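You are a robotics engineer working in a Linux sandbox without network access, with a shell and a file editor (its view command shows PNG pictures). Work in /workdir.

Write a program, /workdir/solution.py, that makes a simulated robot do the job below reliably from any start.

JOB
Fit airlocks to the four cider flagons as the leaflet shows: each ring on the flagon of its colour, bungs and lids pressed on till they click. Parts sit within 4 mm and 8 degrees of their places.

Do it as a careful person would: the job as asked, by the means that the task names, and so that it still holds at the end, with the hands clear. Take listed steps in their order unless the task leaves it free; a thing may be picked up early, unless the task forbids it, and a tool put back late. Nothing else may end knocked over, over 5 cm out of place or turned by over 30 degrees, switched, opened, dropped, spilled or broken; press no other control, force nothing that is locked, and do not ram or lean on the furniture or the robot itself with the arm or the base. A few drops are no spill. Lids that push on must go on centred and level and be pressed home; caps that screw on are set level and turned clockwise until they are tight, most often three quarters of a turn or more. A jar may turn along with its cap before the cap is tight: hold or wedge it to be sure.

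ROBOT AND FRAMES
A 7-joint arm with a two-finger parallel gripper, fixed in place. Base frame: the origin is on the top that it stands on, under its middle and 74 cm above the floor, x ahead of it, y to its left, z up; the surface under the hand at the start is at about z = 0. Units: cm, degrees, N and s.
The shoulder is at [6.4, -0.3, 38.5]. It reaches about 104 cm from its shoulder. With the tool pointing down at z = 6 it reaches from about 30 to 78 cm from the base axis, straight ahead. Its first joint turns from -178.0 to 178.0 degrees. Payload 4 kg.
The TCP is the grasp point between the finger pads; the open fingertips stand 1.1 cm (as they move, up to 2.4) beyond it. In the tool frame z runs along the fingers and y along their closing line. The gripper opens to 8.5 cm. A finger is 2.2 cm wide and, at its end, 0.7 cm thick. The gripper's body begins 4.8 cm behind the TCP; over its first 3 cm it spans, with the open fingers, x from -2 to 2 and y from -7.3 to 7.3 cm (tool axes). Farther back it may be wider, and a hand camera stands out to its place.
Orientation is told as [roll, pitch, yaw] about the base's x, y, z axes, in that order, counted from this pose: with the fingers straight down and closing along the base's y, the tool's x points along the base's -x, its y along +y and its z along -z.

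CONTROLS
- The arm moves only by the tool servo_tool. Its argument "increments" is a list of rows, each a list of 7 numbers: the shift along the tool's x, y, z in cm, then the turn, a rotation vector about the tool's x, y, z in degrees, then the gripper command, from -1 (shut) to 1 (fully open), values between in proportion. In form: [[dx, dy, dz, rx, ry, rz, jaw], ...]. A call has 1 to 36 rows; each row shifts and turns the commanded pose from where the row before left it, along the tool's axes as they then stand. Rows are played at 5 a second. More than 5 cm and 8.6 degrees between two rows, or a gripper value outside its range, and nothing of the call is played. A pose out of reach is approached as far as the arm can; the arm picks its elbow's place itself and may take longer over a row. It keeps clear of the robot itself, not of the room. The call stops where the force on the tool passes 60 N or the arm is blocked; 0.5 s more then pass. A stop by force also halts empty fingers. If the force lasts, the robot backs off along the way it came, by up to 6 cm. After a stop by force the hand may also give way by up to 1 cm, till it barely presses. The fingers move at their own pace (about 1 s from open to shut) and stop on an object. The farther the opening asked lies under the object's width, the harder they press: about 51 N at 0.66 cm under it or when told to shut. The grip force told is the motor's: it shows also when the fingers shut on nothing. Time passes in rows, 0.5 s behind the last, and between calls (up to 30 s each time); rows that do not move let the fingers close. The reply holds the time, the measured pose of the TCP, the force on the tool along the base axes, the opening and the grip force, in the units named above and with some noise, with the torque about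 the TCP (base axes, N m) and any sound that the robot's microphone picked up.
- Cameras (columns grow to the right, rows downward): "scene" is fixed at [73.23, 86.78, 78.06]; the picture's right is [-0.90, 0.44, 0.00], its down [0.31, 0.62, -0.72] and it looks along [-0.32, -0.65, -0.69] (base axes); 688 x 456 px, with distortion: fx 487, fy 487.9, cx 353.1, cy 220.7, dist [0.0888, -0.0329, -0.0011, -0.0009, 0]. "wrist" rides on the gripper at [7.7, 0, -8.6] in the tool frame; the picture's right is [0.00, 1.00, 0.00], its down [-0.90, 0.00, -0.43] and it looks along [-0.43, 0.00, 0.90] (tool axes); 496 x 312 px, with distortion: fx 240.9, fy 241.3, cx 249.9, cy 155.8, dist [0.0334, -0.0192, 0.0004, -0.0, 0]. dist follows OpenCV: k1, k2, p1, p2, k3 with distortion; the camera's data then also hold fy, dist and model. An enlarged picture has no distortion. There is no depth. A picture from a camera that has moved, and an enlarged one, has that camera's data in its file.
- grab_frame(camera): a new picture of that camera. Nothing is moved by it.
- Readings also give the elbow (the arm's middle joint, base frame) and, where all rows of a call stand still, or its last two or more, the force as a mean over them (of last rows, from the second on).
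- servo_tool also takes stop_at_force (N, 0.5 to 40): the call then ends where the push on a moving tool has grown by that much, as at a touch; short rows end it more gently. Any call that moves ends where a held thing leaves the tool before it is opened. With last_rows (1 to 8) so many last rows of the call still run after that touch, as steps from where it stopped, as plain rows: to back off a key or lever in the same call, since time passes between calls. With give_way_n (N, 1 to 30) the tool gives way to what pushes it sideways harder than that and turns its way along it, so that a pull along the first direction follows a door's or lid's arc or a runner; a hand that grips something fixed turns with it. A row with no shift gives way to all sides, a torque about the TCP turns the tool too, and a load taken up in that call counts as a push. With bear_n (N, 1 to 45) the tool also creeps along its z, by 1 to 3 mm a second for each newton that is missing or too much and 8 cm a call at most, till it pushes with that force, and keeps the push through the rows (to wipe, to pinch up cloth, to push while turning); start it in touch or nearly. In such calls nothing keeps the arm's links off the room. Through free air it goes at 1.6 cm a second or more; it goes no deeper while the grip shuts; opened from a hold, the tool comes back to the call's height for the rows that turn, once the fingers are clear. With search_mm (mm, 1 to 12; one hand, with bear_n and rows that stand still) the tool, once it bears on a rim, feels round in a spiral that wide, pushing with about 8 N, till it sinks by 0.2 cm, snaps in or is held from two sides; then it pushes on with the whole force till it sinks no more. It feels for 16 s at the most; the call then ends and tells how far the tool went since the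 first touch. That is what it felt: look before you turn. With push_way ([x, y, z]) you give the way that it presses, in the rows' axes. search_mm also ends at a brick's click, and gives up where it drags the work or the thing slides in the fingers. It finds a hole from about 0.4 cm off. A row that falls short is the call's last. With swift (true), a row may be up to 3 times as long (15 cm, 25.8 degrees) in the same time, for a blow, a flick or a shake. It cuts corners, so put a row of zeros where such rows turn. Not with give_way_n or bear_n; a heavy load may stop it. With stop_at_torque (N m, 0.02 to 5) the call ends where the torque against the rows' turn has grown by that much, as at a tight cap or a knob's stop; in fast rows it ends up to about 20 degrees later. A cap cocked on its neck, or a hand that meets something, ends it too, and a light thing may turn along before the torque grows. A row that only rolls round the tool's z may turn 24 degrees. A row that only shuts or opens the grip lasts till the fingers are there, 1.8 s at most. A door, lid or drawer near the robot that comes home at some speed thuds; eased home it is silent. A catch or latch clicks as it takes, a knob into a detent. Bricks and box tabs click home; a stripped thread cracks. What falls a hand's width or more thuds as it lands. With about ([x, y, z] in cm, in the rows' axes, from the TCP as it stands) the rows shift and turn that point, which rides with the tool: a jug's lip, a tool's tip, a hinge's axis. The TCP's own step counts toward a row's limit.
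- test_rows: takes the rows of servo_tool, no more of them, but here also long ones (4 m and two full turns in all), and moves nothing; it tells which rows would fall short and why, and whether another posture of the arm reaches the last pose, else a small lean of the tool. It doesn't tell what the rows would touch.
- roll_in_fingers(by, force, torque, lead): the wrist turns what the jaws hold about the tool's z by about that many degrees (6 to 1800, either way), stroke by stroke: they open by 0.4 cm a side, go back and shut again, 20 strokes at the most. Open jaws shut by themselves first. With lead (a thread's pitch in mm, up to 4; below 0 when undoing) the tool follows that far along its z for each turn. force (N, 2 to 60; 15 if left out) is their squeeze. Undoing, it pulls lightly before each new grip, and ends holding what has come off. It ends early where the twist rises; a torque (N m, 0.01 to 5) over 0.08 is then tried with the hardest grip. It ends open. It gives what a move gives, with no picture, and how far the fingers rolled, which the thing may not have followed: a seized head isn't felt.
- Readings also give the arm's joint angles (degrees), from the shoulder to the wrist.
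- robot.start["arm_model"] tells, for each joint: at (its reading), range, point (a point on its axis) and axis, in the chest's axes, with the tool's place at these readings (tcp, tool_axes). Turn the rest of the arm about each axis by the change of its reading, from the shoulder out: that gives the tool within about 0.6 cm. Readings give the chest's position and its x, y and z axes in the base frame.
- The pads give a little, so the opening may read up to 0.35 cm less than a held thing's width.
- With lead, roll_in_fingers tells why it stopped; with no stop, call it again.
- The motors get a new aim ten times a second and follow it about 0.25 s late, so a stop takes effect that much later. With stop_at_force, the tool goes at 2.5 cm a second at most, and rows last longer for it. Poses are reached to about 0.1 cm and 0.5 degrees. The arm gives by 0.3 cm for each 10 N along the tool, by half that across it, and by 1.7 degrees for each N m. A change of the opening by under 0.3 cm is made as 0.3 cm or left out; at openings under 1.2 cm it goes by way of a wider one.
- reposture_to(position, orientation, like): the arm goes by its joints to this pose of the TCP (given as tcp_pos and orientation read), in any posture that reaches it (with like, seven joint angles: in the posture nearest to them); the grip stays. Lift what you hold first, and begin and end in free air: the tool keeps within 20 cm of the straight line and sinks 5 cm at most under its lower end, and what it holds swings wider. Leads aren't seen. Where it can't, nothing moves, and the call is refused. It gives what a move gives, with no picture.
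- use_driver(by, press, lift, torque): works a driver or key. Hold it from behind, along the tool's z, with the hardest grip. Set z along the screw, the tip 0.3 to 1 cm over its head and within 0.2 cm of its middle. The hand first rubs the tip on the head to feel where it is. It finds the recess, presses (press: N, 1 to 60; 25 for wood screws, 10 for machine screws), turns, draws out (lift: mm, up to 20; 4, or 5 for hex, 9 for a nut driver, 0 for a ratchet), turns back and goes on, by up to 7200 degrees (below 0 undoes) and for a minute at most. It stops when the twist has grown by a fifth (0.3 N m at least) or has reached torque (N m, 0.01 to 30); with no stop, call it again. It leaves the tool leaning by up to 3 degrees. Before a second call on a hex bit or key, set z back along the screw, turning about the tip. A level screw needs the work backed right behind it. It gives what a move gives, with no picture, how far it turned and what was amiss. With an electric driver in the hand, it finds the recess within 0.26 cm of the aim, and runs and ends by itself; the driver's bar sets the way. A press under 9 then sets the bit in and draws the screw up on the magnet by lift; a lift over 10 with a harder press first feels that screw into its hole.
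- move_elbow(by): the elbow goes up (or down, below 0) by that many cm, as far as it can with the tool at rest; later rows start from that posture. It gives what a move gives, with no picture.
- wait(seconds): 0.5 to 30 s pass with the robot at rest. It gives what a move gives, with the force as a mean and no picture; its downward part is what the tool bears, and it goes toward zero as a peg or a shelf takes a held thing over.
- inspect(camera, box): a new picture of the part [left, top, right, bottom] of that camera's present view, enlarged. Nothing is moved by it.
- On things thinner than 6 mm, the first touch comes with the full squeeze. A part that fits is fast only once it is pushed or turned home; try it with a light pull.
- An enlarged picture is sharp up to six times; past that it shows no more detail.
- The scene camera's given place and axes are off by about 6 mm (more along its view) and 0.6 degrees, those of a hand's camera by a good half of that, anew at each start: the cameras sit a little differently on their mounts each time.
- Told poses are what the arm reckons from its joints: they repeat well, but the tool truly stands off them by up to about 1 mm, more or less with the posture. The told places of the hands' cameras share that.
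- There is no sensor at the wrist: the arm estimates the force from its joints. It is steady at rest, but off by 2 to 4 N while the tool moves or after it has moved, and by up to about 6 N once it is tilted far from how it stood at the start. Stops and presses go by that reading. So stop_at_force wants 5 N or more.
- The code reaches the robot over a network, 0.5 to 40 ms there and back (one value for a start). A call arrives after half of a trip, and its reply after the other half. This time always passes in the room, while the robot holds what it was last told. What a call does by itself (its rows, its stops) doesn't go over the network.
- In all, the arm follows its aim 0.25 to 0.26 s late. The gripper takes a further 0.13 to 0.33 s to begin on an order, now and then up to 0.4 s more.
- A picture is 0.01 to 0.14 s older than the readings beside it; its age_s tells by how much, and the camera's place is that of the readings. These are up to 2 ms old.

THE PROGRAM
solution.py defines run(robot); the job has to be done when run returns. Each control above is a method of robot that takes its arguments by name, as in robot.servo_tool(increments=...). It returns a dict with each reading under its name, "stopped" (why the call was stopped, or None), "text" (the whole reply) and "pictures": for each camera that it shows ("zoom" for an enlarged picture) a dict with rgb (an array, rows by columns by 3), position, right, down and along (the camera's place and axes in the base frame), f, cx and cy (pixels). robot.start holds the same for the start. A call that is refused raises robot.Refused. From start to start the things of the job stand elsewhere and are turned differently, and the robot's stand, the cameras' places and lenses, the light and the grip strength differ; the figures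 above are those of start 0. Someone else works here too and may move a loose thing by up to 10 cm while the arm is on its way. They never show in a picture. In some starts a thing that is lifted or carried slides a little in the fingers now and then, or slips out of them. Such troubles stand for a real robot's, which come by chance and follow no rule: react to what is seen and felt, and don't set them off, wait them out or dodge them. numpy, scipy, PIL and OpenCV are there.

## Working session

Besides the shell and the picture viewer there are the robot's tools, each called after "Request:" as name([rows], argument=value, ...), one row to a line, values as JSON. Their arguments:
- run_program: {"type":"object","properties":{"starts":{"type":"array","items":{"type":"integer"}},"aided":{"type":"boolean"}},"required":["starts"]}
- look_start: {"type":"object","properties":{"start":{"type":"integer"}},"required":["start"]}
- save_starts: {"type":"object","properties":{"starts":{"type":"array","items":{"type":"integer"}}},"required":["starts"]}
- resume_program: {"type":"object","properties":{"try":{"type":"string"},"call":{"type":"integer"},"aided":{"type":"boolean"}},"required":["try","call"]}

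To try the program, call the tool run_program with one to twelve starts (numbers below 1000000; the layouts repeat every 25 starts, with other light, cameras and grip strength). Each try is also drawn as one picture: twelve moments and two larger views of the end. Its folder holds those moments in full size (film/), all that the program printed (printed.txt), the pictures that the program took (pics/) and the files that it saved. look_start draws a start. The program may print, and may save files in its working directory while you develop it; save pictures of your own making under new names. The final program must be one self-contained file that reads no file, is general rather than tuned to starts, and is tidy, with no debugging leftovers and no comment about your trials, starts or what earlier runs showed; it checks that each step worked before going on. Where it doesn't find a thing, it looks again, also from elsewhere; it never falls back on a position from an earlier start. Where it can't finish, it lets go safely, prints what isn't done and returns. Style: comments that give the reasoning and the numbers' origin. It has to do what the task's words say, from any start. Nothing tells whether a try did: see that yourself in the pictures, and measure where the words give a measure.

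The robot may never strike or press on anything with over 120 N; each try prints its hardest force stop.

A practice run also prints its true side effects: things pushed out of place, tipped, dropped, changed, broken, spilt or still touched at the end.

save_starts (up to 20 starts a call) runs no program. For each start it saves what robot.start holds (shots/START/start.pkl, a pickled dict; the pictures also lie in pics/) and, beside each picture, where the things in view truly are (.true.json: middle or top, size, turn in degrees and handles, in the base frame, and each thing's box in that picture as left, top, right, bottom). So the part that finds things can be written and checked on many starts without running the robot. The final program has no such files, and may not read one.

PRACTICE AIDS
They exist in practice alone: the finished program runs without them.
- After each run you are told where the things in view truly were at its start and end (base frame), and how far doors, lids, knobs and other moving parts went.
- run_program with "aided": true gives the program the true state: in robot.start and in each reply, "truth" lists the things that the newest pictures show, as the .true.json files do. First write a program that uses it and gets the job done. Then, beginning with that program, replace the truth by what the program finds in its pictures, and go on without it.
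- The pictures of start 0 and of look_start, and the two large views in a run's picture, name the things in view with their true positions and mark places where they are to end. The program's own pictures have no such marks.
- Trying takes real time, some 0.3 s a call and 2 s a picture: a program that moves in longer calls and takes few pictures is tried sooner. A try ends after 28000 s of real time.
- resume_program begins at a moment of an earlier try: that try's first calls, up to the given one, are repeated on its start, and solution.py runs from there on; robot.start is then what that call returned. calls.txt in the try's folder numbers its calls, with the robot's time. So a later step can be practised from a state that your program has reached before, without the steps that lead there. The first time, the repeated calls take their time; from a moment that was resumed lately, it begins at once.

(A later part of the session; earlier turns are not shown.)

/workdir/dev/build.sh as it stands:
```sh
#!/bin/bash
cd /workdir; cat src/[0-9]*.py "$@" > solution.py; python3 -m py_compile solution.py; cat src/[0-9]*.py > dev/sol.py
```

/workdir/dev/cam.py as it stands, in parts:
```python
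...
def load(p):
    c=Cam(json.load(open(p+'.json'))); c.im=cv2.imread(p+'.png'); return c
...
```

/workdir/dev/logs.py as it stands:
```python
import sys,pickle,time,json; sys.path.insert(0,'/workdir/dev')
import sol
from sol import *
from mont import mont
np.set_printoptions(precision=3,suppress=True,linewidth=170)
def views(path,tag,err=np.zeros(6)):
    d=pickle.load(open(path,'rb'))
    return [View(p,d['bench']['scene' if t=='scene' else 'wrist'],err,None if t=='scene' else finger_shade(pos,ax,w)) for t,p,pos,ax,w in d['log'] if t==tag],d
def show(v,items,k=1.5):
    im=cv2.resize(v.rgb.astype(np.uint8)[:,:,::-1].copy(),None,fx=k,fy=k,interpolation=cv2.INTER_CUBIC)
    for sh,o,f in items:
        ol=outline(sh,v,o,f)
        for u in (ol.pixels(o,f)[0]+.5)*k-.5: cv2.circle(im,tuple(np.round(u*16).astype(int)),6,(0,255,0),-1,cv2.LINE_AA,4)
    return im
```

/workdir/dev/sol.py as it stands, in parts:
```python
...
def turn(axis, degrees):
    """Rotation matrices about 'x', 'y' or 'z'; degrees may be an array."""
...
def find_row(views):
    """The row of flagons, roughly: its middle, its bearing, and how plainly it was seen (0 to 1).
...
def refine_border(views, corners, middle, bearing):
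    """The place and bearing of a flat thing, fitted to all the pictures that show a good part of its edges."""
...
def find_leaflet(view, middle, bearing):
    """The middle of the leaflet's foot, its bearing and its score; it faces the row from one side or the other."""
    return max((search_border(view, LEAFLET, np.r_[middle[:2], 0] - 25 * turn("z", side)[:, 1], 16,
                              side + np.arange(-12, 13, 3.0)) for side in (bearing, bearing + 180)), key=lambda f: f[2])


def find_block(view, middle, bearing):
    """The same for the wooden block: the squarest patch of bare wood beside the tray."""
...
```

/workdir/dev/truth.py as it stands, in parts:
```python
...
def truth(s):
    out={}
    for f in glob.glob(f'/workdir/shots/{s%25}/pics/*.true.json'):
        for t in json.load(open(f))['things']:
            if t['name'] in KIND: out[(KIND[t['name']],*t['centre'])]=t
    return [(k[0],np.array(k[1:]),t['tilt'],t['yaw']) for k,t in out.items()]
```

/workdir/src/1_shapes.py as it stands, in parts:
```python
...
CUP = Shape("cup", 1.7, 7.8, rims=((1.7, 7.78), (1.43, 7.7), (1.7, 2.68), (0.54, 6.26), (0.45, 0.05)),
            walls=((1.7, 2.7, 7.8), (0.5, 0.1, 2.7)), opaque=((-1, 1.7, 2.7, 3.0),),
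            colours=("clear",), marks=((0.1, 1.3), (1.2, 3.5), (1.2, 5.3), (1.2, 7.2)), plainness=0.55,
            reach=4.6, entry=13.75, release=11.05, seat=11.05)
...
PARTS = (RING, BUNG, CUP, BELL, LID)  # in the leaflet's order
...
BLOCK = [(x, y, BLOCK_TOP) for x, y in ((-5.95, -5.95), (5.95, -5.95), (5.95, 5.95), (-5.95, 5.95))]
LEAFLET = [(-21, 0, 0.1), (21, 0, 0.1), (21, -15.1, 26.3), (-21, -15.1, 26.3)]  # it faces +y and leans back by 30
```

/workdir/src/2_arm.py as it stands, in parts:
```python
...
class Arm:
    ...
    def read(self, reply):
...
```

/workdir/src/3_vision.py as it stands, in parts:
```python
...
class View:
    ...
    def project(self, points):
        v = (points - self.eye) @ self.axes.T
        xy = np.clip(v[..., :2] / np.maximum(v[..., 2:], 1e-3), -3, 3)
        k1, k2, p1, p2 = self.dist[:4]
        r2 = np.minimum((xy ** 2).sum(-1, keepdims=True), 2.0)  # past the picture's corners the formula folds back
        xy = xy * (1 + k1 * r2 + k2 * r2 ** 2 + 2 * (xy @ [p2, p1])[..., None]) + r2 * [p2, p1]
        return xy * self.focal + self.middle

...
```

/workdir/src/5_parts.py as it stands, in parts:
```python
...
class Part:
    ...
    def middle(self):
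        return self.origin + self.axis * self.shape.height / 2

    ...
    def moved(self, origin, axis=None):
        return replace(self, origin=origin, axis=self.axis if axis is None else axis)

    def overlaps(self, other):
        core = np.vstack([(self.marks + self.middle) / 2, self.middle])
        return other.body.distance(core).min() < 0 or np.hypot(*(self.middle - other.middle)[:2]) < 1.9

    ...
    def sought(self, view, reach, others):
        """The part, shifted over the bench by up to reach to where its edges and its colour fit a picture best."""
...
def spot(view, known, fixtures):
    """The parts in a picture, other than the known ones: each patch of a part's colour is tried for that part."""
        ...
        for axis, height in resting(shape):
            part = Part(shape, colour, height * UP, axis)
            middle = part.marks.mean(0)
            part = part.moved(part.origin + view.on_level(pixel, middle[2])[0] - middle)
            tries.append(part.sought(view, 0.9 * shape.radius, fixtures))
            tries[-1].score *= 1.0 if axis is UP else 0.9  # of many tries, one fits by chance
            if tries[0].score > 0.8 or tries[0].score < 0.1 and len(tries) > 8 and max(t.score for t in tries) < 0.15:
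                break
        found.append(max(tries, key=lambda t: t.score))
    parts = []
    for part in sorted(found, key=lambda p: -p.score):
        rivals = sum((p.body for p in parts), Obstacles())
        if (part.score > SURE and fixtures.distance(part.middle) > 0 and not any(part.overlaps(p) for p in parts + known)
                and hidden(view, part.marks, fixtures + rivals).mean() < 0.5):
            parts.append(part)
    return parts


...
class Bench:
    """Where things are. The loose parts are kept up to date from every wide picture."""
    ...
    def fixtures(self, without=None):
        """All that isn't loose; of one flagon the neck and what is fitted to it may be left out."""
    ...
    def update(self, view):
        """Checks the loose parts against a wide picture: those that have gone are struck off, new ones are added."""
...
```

View /tmp/m.png

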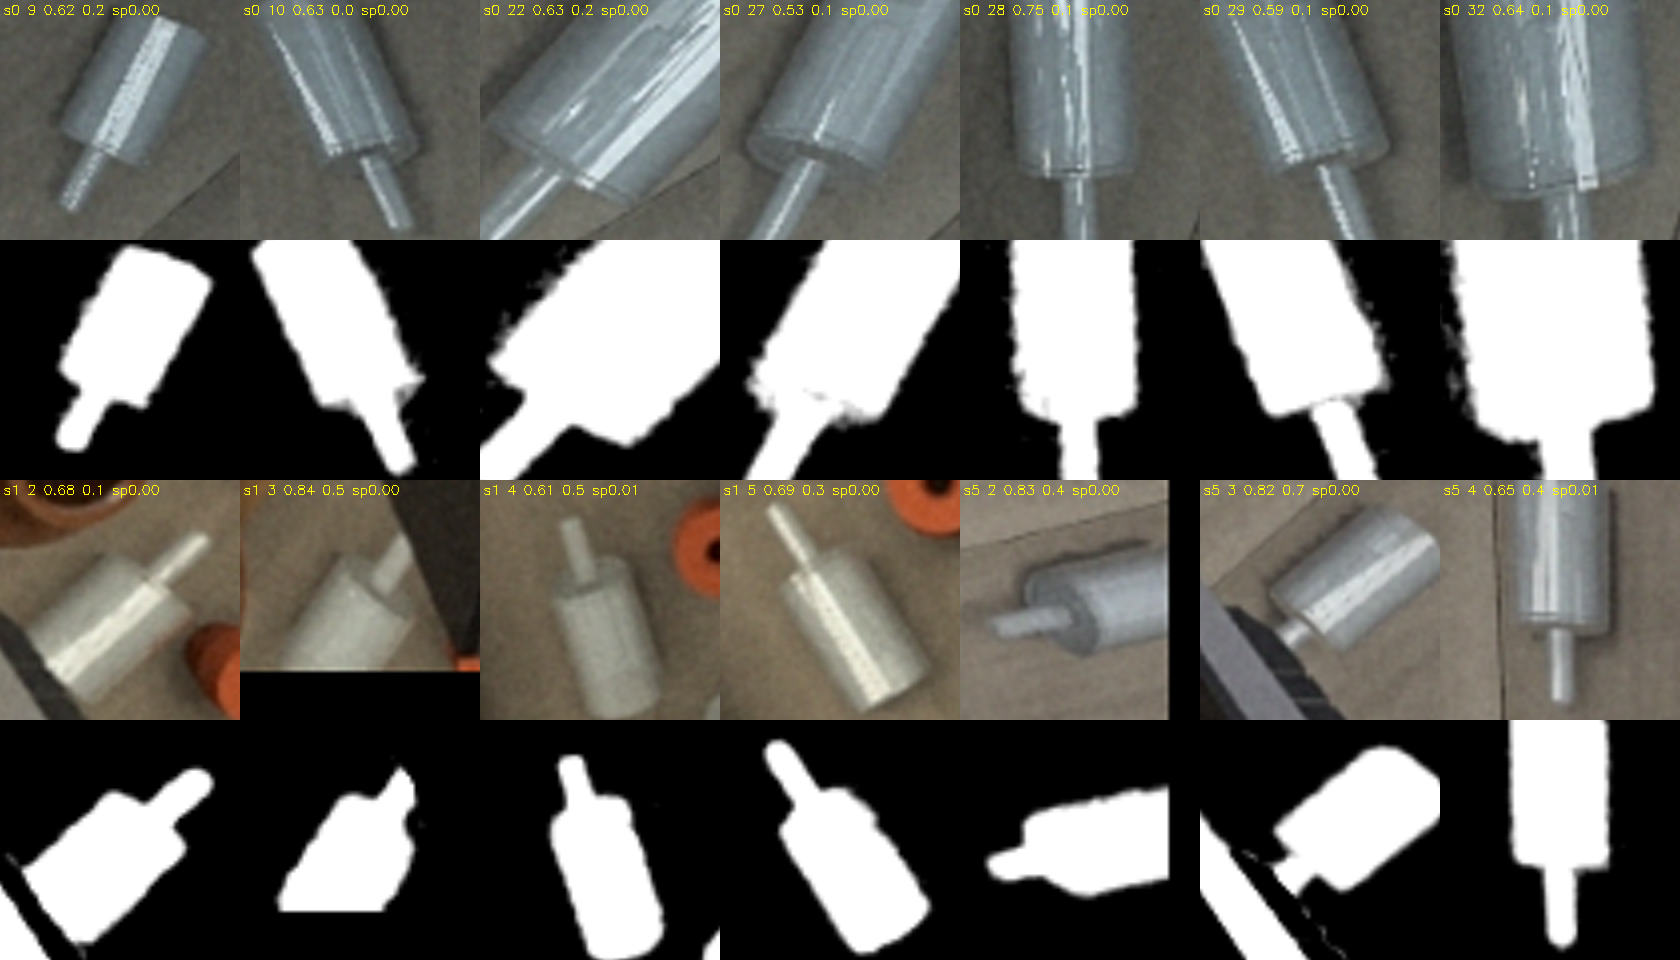

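```bash
cd /workdir && python3 - <<'E'
p='src/1_shapes.py'; s=open(p).read()
s=s.replace("opaque=((-1, 1.7, 2.7, 3.0),),","opaque=((-1, 1.7, 2.7, 3.0), (1.43, 1.7, 2.7, 7.7), (-1, 0.47, 0.05, 6.2)),")
s=s.replace("plainness=0.55,","plainness=0.65,")
open(p,'w').write(s)
p='src/5_parts.py'; s=open(p).read()
s=s.replace("""        found.append(max(tries, key=lambda t: t.score))
""","""        best = max(tries, key=lambda t: t.score)
        if abs(best.axis[2]) < 0.5 and best.score > 0.25:
            tries = [best.spun(by).sought(view, 0.5, fixtures) for by in range(-12, 13, 4)]
            best = max(tries, key=lambda t: t.score)
            best.score *= 0.9
        found.append(best)
""")
s=s.replace("""    def overlaps(self, other):""","""    def spun(self, degrees):
        \"\"\"Turned about the upright line through its middle.\"\"\"
        axis = turn("z", degrees) @ self.axis
        return self.moved(self.middle - axis * self.shape.height / 2, axis)

    def overlaps(self, other):""")
open(p,'w').write(s)
E
dev/build.sh dev/hooks.py
cat > dev/t_spot.py <<'E'
import sys; sys.path.insert(0,'/workdir/dev')
from replay import *
import collections
cal=pickle.load(open('dev/cal.pkl','rb'))
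def sets(s):
    f=f'runs/006_start{s}/log.pkl'
    v=views(f,'scene')[0][0]; o,b,sc=find_row([v]); L=find_leaflet(v,o,b); B=find_block(v,o,b)
    bench=Bench(o,L[1],L[:2],B[:2])
    for fl,p in zip(bench.flagons,cal[s][1]): fl.place=p
    ws=views(f,'survey',cal[s][0])[0]
    bench.leaflet=refine_border(ws,LEAFLET,*L[:2]); bench.block=refine_border(ws,BLOCK,*B[:2])
    return bench,ws
R=collections.defaultdict(list)
for s in map(int,sys.argv[1:]):
    bench,ws=sets(s); T=truth(s)
    def right(p): return any(k==p.shape.name and np.linalg.norm(c-p.middle)<1 and abs(p.axis[2]-np.cos(np.radians(t)))<.3 for k,c,t,y in T)
    for i,w in enumerate(ws):
        for p in spot(w,[],bench.fixtures()):
            R[(p.shape.name,round(p.axis[2]),right(p))].append(round(p.score,2))
            if not right(p): print(s,i,p,p.middle.round(1),p.axis.round(1),round(p.score,2),w.project(p.middle).round(),min((round(np.linalg.norm(c-p.middle),1),k) for k,c,_,_ in T))
        bench.update(w)
    print('start',s,[sum(p.shape is sh for p in bench.loose) for sh in PARTS],'wrong',[(str(p),p.middle.round(1)) for p in bench.loose if not right(p)])
for k in sorted(R): print(k,len(R[k]),np.percentile(R[k],[0,10,50,100]))
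E
(python3 dev/t_spot.py 0 1 2 > /tmp/a.txt & python3 dev/t_spot.py 4 5 7 11 > /tmp/b.txt; wait); cat /tmp/a.txt /tmp/b.txt
```

```text
0 0 lid [ 31.5 -10.2   0.6] [0. 0. 1.] 1.03 [343. 189.] (np.float64(6.1), 'bell')
0 0 lid [54.  -3.1  0.6] [0. 0. 1.] 1.02 [362.  89.] (np.float64(8.5), 'bung')
0 0 bung [49.2 33.   1.5] [0. 0. 1.] 1.01 [163.  64.] (np.float64(10.0), 'bell')
0 0 bung [35.7 26.2  1.5] [0. 0. 1.] 0.98 [192. 140.] (np.float64(7.3), 'bell')
0 1 lid [ 30.9 -10.5   0.6] [0. 0. 1.] 1.04 [121. 209.] (np.float64(6.1), 'bell')
0 1 bung [35.8 26.2  1.5] [0. 0. 1.] 1.02 [351. 182.] (np.float64(7.3), 'bell')
0 2 bung [49.3 32.9  1.5] [0. 0. 1.] 1.04 [318. 138.] (np.float64(10.1), 'bell')
0 2 bung [35.6 26.2  1.5] [0. 0. 1.] 1.02 [218. 131.] (np.float64(7.3), 'bell')
0 2 cup [65.  13.3  3.9] [-0. -0. -1.] 0.67 [340. 295.] (np.float64(2.5), 'cup')
0 3 bung [49.  32.7  1.5] [0. 0. 1.] 1.01 [211. 208.] (np.float64(9.8), 'bell')
0 4 bung [48.8 32.8  1.5] [0. 0. 1.] 0.99 [ 87. 210.] (np.float64(9.6), 'bell')
0 5 bung [35.4 26.3  1.5] [0. 0. 1.] 1.02 [ 68. 197.] (np.float64(7.4), 'bell')
0 5 bung [49.1 33.1  1.5] [0. 0. 1.] 1.0 [61. 97.] (np.float64(9.9), 'bell')
0 5 lid [53.9 -3.1  0.6] [0. 0. 1.] 0.98 [289. 189.] (np.float64(8.5), 'bell')
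0 6 bung [35.6 26.4  1.5] [0. 0. 1.] 1.01 [ 22. 170.] (np.float64(7.2), 'bell')
0 6 lid [ 31.3 -10.4   0.6] [0. 0. 1.] 1.0 [262. 193.] (np.float64(6.1), 'bell')
0 6 lid [54.  -3.   0.6] [0. 0. 1.] 0.92 [211.  43.] (np.float64(8.5), 'bung')
0 7 lid [54.1 -3.   0.6] [0. 0. 1.] 1.0 [13. 91.] (np.float64(8.4), 'bung')
0 7 lid [ 31.5 -10.2   0.6] [0. 0. 1.] 0.85 [161. 164.] (np.float64(6.1), 'bell')
start 0 [4, 4, 4, 4, 4] wrong [('lid', array([ 31.5, -10.3,   0.6])), ('lid', array([54. , -3.1,  0.6])), ('bung', array([49.1, 33.1,  1.5])), ('bung', array([35.8, 26.4,  1.5]))]
1 0 lid [23.4 -3.8  0.6] [0. 0. 1.] 0.95 [291.  44.] (np.float64(10.7), 'bell')
1 1 lid [23.3 -3.8  0.6] [0. 0. 1.] 1.01 [240. 216.] (np.float64(10.8), 'bell')
1 1 lid [48.9 -5.5  2.1] [ 0.6 -0.8  0. ] 0.61 [402. 191.] (np.float64(7.1), 'lid')
1 4 bung [90.3 11.9  1.5] [0. 0. 1.] 0.99 [333. 127.] (np.float64(19.7), 'cup')
1 4 bung [75.3 10.3  1.5] [0. 0. 1.] 0.98 [289. 213.] (np.float64(5.4), 'cup')
1 4 cup [62.4  8.   3.9] [-0. -0. -1.] 0.79 [261. 292.] (np.float64(2.2), 'cup')
1 5 bung [75.5 10.5  1.5] [0. 0. 1.] 1.03 [238.  61.] (np.float64(5.5), 'cup')
1 5 lid [48.9 -5.7  0.6] [0. 0. 1.] 0.91 [291. 248.] (np.float64(6.8), 'lid')
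1 6 lid [23.  -3.7  0.6] [0. 0. 1.] 0.94 [212. 282.] (np.float64(11.1), 'bell')
1 6 lid [49.3 -5.3  0.6] [0. 0. 1.] 0.75 [218. 130.] (np.float64(7.0), 'lid')
1 7 lid [49.5 -5.3  0.6] [0. 0. 1.] 0.84 [ 77. 100.] (np.float64(6.8), 'lid')
start 1 [4, 4, 4, 4, 4] wrong [('lid', array([23.4, -3.8,  0.6])), ('bung', array([90.3, 11.9,  1.5])), ('bung', array([75.5, 10.5,  1.5])), ('lid', array([49.5, -5.3,  0.6]))]
2 0 bung [ 34.3 -36.5   1.5] [0. 0. 1.] 0.97 [333.  65.] (np.float64(6.4), 'bell')
2 0 red ring [  8.1 -27.7   0.6] [0. 0. 1.] 0.95 [365. 176.] (np.float64(8.9), 'lid')
2 0 lid [26.  -8.1  0.6] [0. 0. 1.] 0.95 [251. 180.] (np.float64(11.2), 'bell')
2 1 bung [ 34.4 -36.9   1.5] [0. 0. 1.] 0.95 [ 37. 145.] (np.float64(6.0), 'bell')
2 1 cup [25.  -7.9  3.9] [0. 0. 1.] 0.76 [237. 136.] (np.float64(12.4), 'bell')
2 5 bung [ 34.1 -36.5   1.5] [0. 0. 1.] 0.98 [302.  52.] (np.float64(6.4), 'bell')
2 5 lid [ 55.1 -72.3   2.1] [-1.  -0.3  0. ] 0.75 [ 6. 50.] (np.float64(34.5), 'bung')
2 6 bung [ 34.5 -36.5   1.5] [0. 0. 1.] 1.0 [265. 197.] (np.float64(6.4), 'bell')
2 6 lid [25.7 -7.6  0.6] [0. 0. 1.] 0.97 [453. 142.] (np.float64(11.8), 'bell')
2 6 cup [ 44.1 -39.3   3.9] [-0. -0. -1.] 0.58 [248. 261.] (np.float64(1.9), 'cup')
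2 7 red ring [  8.3 -27.8   0.6] [0. 0. 1.] 0.84 [350. 139.] (np.float64(8.9), 'lid')
2 7 lid [  5.8 -36.4   0.6] [-0. -0. -1.] 0.78 [293. 152.] (np.float64(0.2), 'lid')
start 2 [4, 4, 4, 4, 4] wrong [('bung', array([ 34.2, -36.5,   1.5])), ('red ring', array([  8.2, -27.8,   0.6])), ('lid', array([25.6, -7.7,  0.6])), ('lid', array([ 55.1, -72.3,   2.1]))]
('bell', 1, True) 41 [0.64 0.81 0.97 1.28]
('bung', 1, False) 17 [0.95  0.976 1.    1.04 ]
('bung', 1, True) 21 [0.87 0.95 0.98 1.02]
('cup', -1, False) 3 [0.58  0.598 0.67  0.79 ]
('cup', 0, True) 5 [0.69  0.702 0.78  0.82 ]
('cup', 1, False) 1 [0.76 0.76 0.76 0.76]
('cup', 1, True) 24 [0.61  0.653 0.805 1.08 ]
('lid', -1, False) 1 [0.78 0.78 0.78 0.78]
('lid', 0, False) 2 [0.61  0.624 0.68  0.75 ]
('lid', 1, False) 16 [0.75  0.845 0.96  1.04 ]
('lid', 1, True) 16 [0.82  0.85  0.955 1.03 ]
('ring', 1, False) 2 [0.84  0.851 0.895 0.95 ]
('ring', 1, True) 31 [0.59 0.85 1.01 1.1 ]
4 0 lid [21.8 -6.6  0.6] [0. 0. 1.] 0.99 [122. 156.] (np.float64(17.3), 'ring')
4 1 bung [51.  54.4  1.5] [0. 0. 1.] 1.0 [467.  80.] (np.float64(10.6), 'bung')
4 2 bung [50.7 54.5  1.5] [0. 0. 1.] 1.03 [275.  53.] (np.float64(11.0), 'bung')
4 3 bung [63.4 63.   1.5] [0. 0. 1.] 1.03 [231. 114.] (np.float64(11.3), 'cup')
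4 4 lid [112.6  17.2   2.1] [0.5 0.9 0. ] 0.63 [481.  98.] (np.float64(31.4), 'cup')
4 6 lid [29.1 -2.2  0.6] [0. 0. 1.] 0.97 [225. 266.] (np.float64(11.5), 'ring')
4 6 bung [37.4 39.2  1.5] [-0. -0. -1.] 0.69 [ 1. 97.] (np.float64(2.4), 'bung')
4 7 lid [22.1 -6.4  0.6] [0. 0. 1.] 0.94 [232. 198.] (np.float64(17.1), 'ring')
4 7 lid [29.4 -1.9  0.6] [0. 0. 1.] 0.91 [202. 154.] (np.float64(11.3), 'ring')
start 4 [4, 4, 4, 4, 5] wrong [('lid', array([22.1, -6.3,  0.6])), ('bung', array([50.7, 54.4,  1.5])), ('bung', array([63.4, 63.6,  1.5])), ('lid', array([112.6,  17.2,   2.1])), ('lid', array([29.4, -2. ,  0.6]))]
5 0 bung [25.3 24.6  1.8] [0.4 0.9 0. ] 0.89 [160. 246.] (np.float64(8.5), 'bell')
5 2 bung [25.3 25.4  1.5] [0. 0. 1.] 1.03 [188.  48.] (np.float64(9.3), 'bell')
5 2 bung [54.  27.4  1.5] [0. 0. 1.] 1.01 [364. 139.] (np.float64(6.2), 'bung')
5 3 bung [53.8 27.2  1.5] [0. 0. 1.] 1.01 [251. 191.] (np.float64(6.4), 'bung')
5 3 bung [25.3 25.4  1.5] [0. 0. 1.] 0.99 [ 67. 202.] (np.float64(9.3), 'bell')
5 4 bung [53.6 27.5  1.5] [0. 0. 1.] 0.98 [ 95. 170.] (np.float64(6.3), 'bung')
5 5 bung [53.8 27.6  1.5] [0. 0. 1.] 0.98 [56. 48.] (np.float64(6.2), 'bung')
5 6 lid [ 38.1 -26.6   0.6] [0. 0. 1.] 1.01 [310. 144.] (np.float64(11.6), 'bell')
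5 6 lid [ 35.9 -35.8   0.6] [0. 0. 1.] 1.01 [368. 158.] (np.float64(19.4), 'bell')
5 6 cup [ 48.6 -10.2   3.9] [0. 0. 1.] 0.78 [196.  69.] (np.float64(3.5), 'lid')
5 7 lid [ 36.1 -35.8   0.6] [0. 0. 1.] 0.93 [226.  47.] (np.float64(19.3), 'bell')
5 7 lid [ 38.3 -26.3   0.6] [0. 0. 1.] 0.88 [162.  67.] (np.float64(11.2), 'bell')
start 5 [4, 4, 4, 4, 4] wrong [('bung', array([25.3, 25.4,  1.5])), ('bung', array([53.8, 27.7,  1.5])), ('lid', array([ 38.1, -26.4,   0.6])), ('lid', array([ 36.1, -35.7,   0.6]))]
7 0 bung [68.9 13.8  1.5] [0. 0. 1.] 0.99 [310. 269.] (np.float64(6.7), 'bell')
7 0 lid [70.3 29.2  2.1] [-0.7 -0.7  0. ] 0.6 [213. 235.] (np.float64(11.2), 'ring')
7 1 bung [69.2 14.   1.5] [0. 0. 1.] 1.05 [236. 137.] (np.float64(6.9), 'bell')
7 1 lid [48.  24.5  2.1] [-0.9  0.3  0. ] 0.61 [174. 265.] (np.float64(12.0), 'cup')
7 2 bung [ 56.6 -16.2   1.5] [0. 0. 1.] 1.01 [320.  87.] (np.float64(12.6), 'bell')
7 2 bung [69.4 14.1  1.5] [0. 0. 1.] 1.0 [96. 52.] (np.float64(7.0), 'bell')
7 3 bung [ 56.8 -15.8   1.5] [0. 0. 1.] 1.02 [131.  52.] (np.float64(12.9), 'bell')
7 4 bung [ 57.  -16.1   1.5] [0. 0. 1.] 0.97 [ 43. 201.] (np.float64(12.9), 'bell')
7 4 lid [ 5.  37.4  2.1] [-0.9 -0.3  0. ] 0.59 [431. 210.] (np.float64(33.9), 'cup')
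7 5 lid [46.9 33.4  0.6] [0. 0. 1.] 1.02 [228. 237.] (np.float64(14.8), 'cup')
7 5 lid [47.8 24.7  0.6] [0. 0. 1.] 1.01 [196. 197.] (np.float64(12.2), 'cup')
7 5 bung [69.6 13.8  1.5] [0. 0. 1.] 1.0 [ 42. 208.] (np.float64(6.8), 'bell')
7 5 bell [71.6  5.9  1.1] [-0.9  0.5  0. ] 0.87 [  2. 172.] (np.float64(4.0), 'bell')
7 5 lid [ 5.5 37.6  2.1] [-0.6 -0.8  0. ] 0.59 [480. 137.] (np.float64(33.6), 'cup')
7 6 lid [46.8 33.2  0.6] [0. 0. 1.] 0.92 [273. 122.] (np.float64(14.6), 'cup')
7 6 lid [47.5 24.6  0.6] [0. 0. 1.] 0.89 [311.  78.] (np.float64(11.9), 'cup')
7 7 lid [46.6 33.2  0.6] [0. 0. 1.] 0.94 [321. 256.] (np.float64(14.4), 'cup')
7 7 bell [41.7 73.5  1.1] [0.8 0.6 0. ] 0.62 [ 81. 226.] (np.float64(34.0), 'ring')
start 7 [4, 4, 4, 6, 6] wrong [('bung', array([69.4, 14.1,  1.5])), ('lid', array([70.3, 29.2,  2.1])), ('bung', array([ 56.9, -15.8,   1.5])), ('lid', array([ 5. , 37.4,  2.1])), ('lid', array([46.6, 33.1,  0.6])), ('lid', array([47.4, 24.6,  0.6])), ('bell', array([71.6,  5.9,  1.1])), ('bell', array([41.7, 73.5,  1.1]))]
11 0 lid [ 16.9 -23.1   0.6] [0. 0. 1.] 0.99 [145.  74.] (np.float64(11.8), 'bell')
11 0 yellow ring [ 28.2 -18.7   0.6] [0. 0. 1.] 0.71 [ 92. 121.] (np.float64(9.0), 'ring')
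11 0 bung [27.9  9.6  1.8] [0.6 0.8 0. ] 0.65 [169. 246.] (np.float64(8.3), 'bell')
11 0 lid [ 33.8 -24.6   2.1] [1.  0.1 0. ] 0.61 [25. 97.] (np.float64(2.1), 'ring')
11 1 lid [ 16.4 -23.    0.6] [0. 0. 1.] 1.05 [187. 255.] (np.float64(11.9), 'bell')
11 1 yellow ring [ 28.  -18.4   0.6] [0. 0. 1.] 0.76 [261. 247.] (np.float64(9.4), 'ring')
11 2 bung [28.1 10.3  1.5] [0. 0. 1.] 0.98 [163. 133.] (np.float64(7.7), 'bell')
11 2 bung [53.6 36.8  1.8] [0.8 0.6 0. ] 0.59 [409.  59.] (np.float64(0.4), 'bung')
11 4 bell [103.9  -6.4   1.1] [-0.7 -0.7  0. ] 0.62 [485.  80.] (np.float64(31.3), 'bung')
11 6 lid [ 16.9 -22.7   0.6] [0. 0. 1.] 1.05 [269. 268.] (np.float64(11.4), 'bell')
11 6 lid [ 42.2 -36.3   0.6] [0. 0. 1.] 1.04 [361. 117.] (np.float64(13.9), 'ring')
11 6 yellow ring [ 29.  -18.2   0.6] [0. 0. 1.] 0.8 [242. 201.] (np.float64(8.7), 'ring')
11 7 lid [ 42.3 -36.4   0.6] [0. 0. 1.] 1.02 [195.  11.] (np.float64(14.1), 'ring')
11 7 lid [ 16.8 -22.6   0.6] [0. 0. 1.] 0.96 [208. 207.] (np.float64(11.4), 'bell')
start 11 [4, 4, 4, 5, 4] wrong [('lid', array([ 16.9, -23.1,   0.6])), ('bung', array([28.1, 10.3,  1.5])), ('bell', array([103.9,  -6.4,   1.1])), ('lid', array([ 42.2, -36.3,   0.6])), ('yellow ring', array([ 29. , -18.2,   0.6]))]
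('bell', 0, False) 3 [0.62 0.62 0.62 0.87]
('bell', 1, True) 49 [0.74  0.876 1.02  1.25 ]
('bung', -1, False) 1 [0.69 0.69 0.69 0.69]
('bung', 0, False) 3 [0.59  0.602 0.65  0.89 ]
('bung', 1, False) 17 [0.97 0.98 1.   1.05]
('bung', 1, True) 27 [0.8   0.976 1.01  1.04 ]
('cup', 0, True) 5 [0.71 0.71 0.72 0.84]
('cup', 1, False) 1 [0.78 0.78 0.78 0.78]
('cup', 1, True) 32 [0.6   0.681 0.78  0.98 ]
('lid', 0, False) 6 [0.59  0.59  0.605 0.63 ]
('lid', 1, False) 19 [0.88  0.906 0.99  1.05 ]
('lid', 1, True) 21 [0.73 0.89 0.97 1.04]
('ring', 1, False) 3 [0.71 0.72 0.76 0.8 ]
('ring', 1, True) 42 [0.71  0.921 0.995 1.09 ]
```

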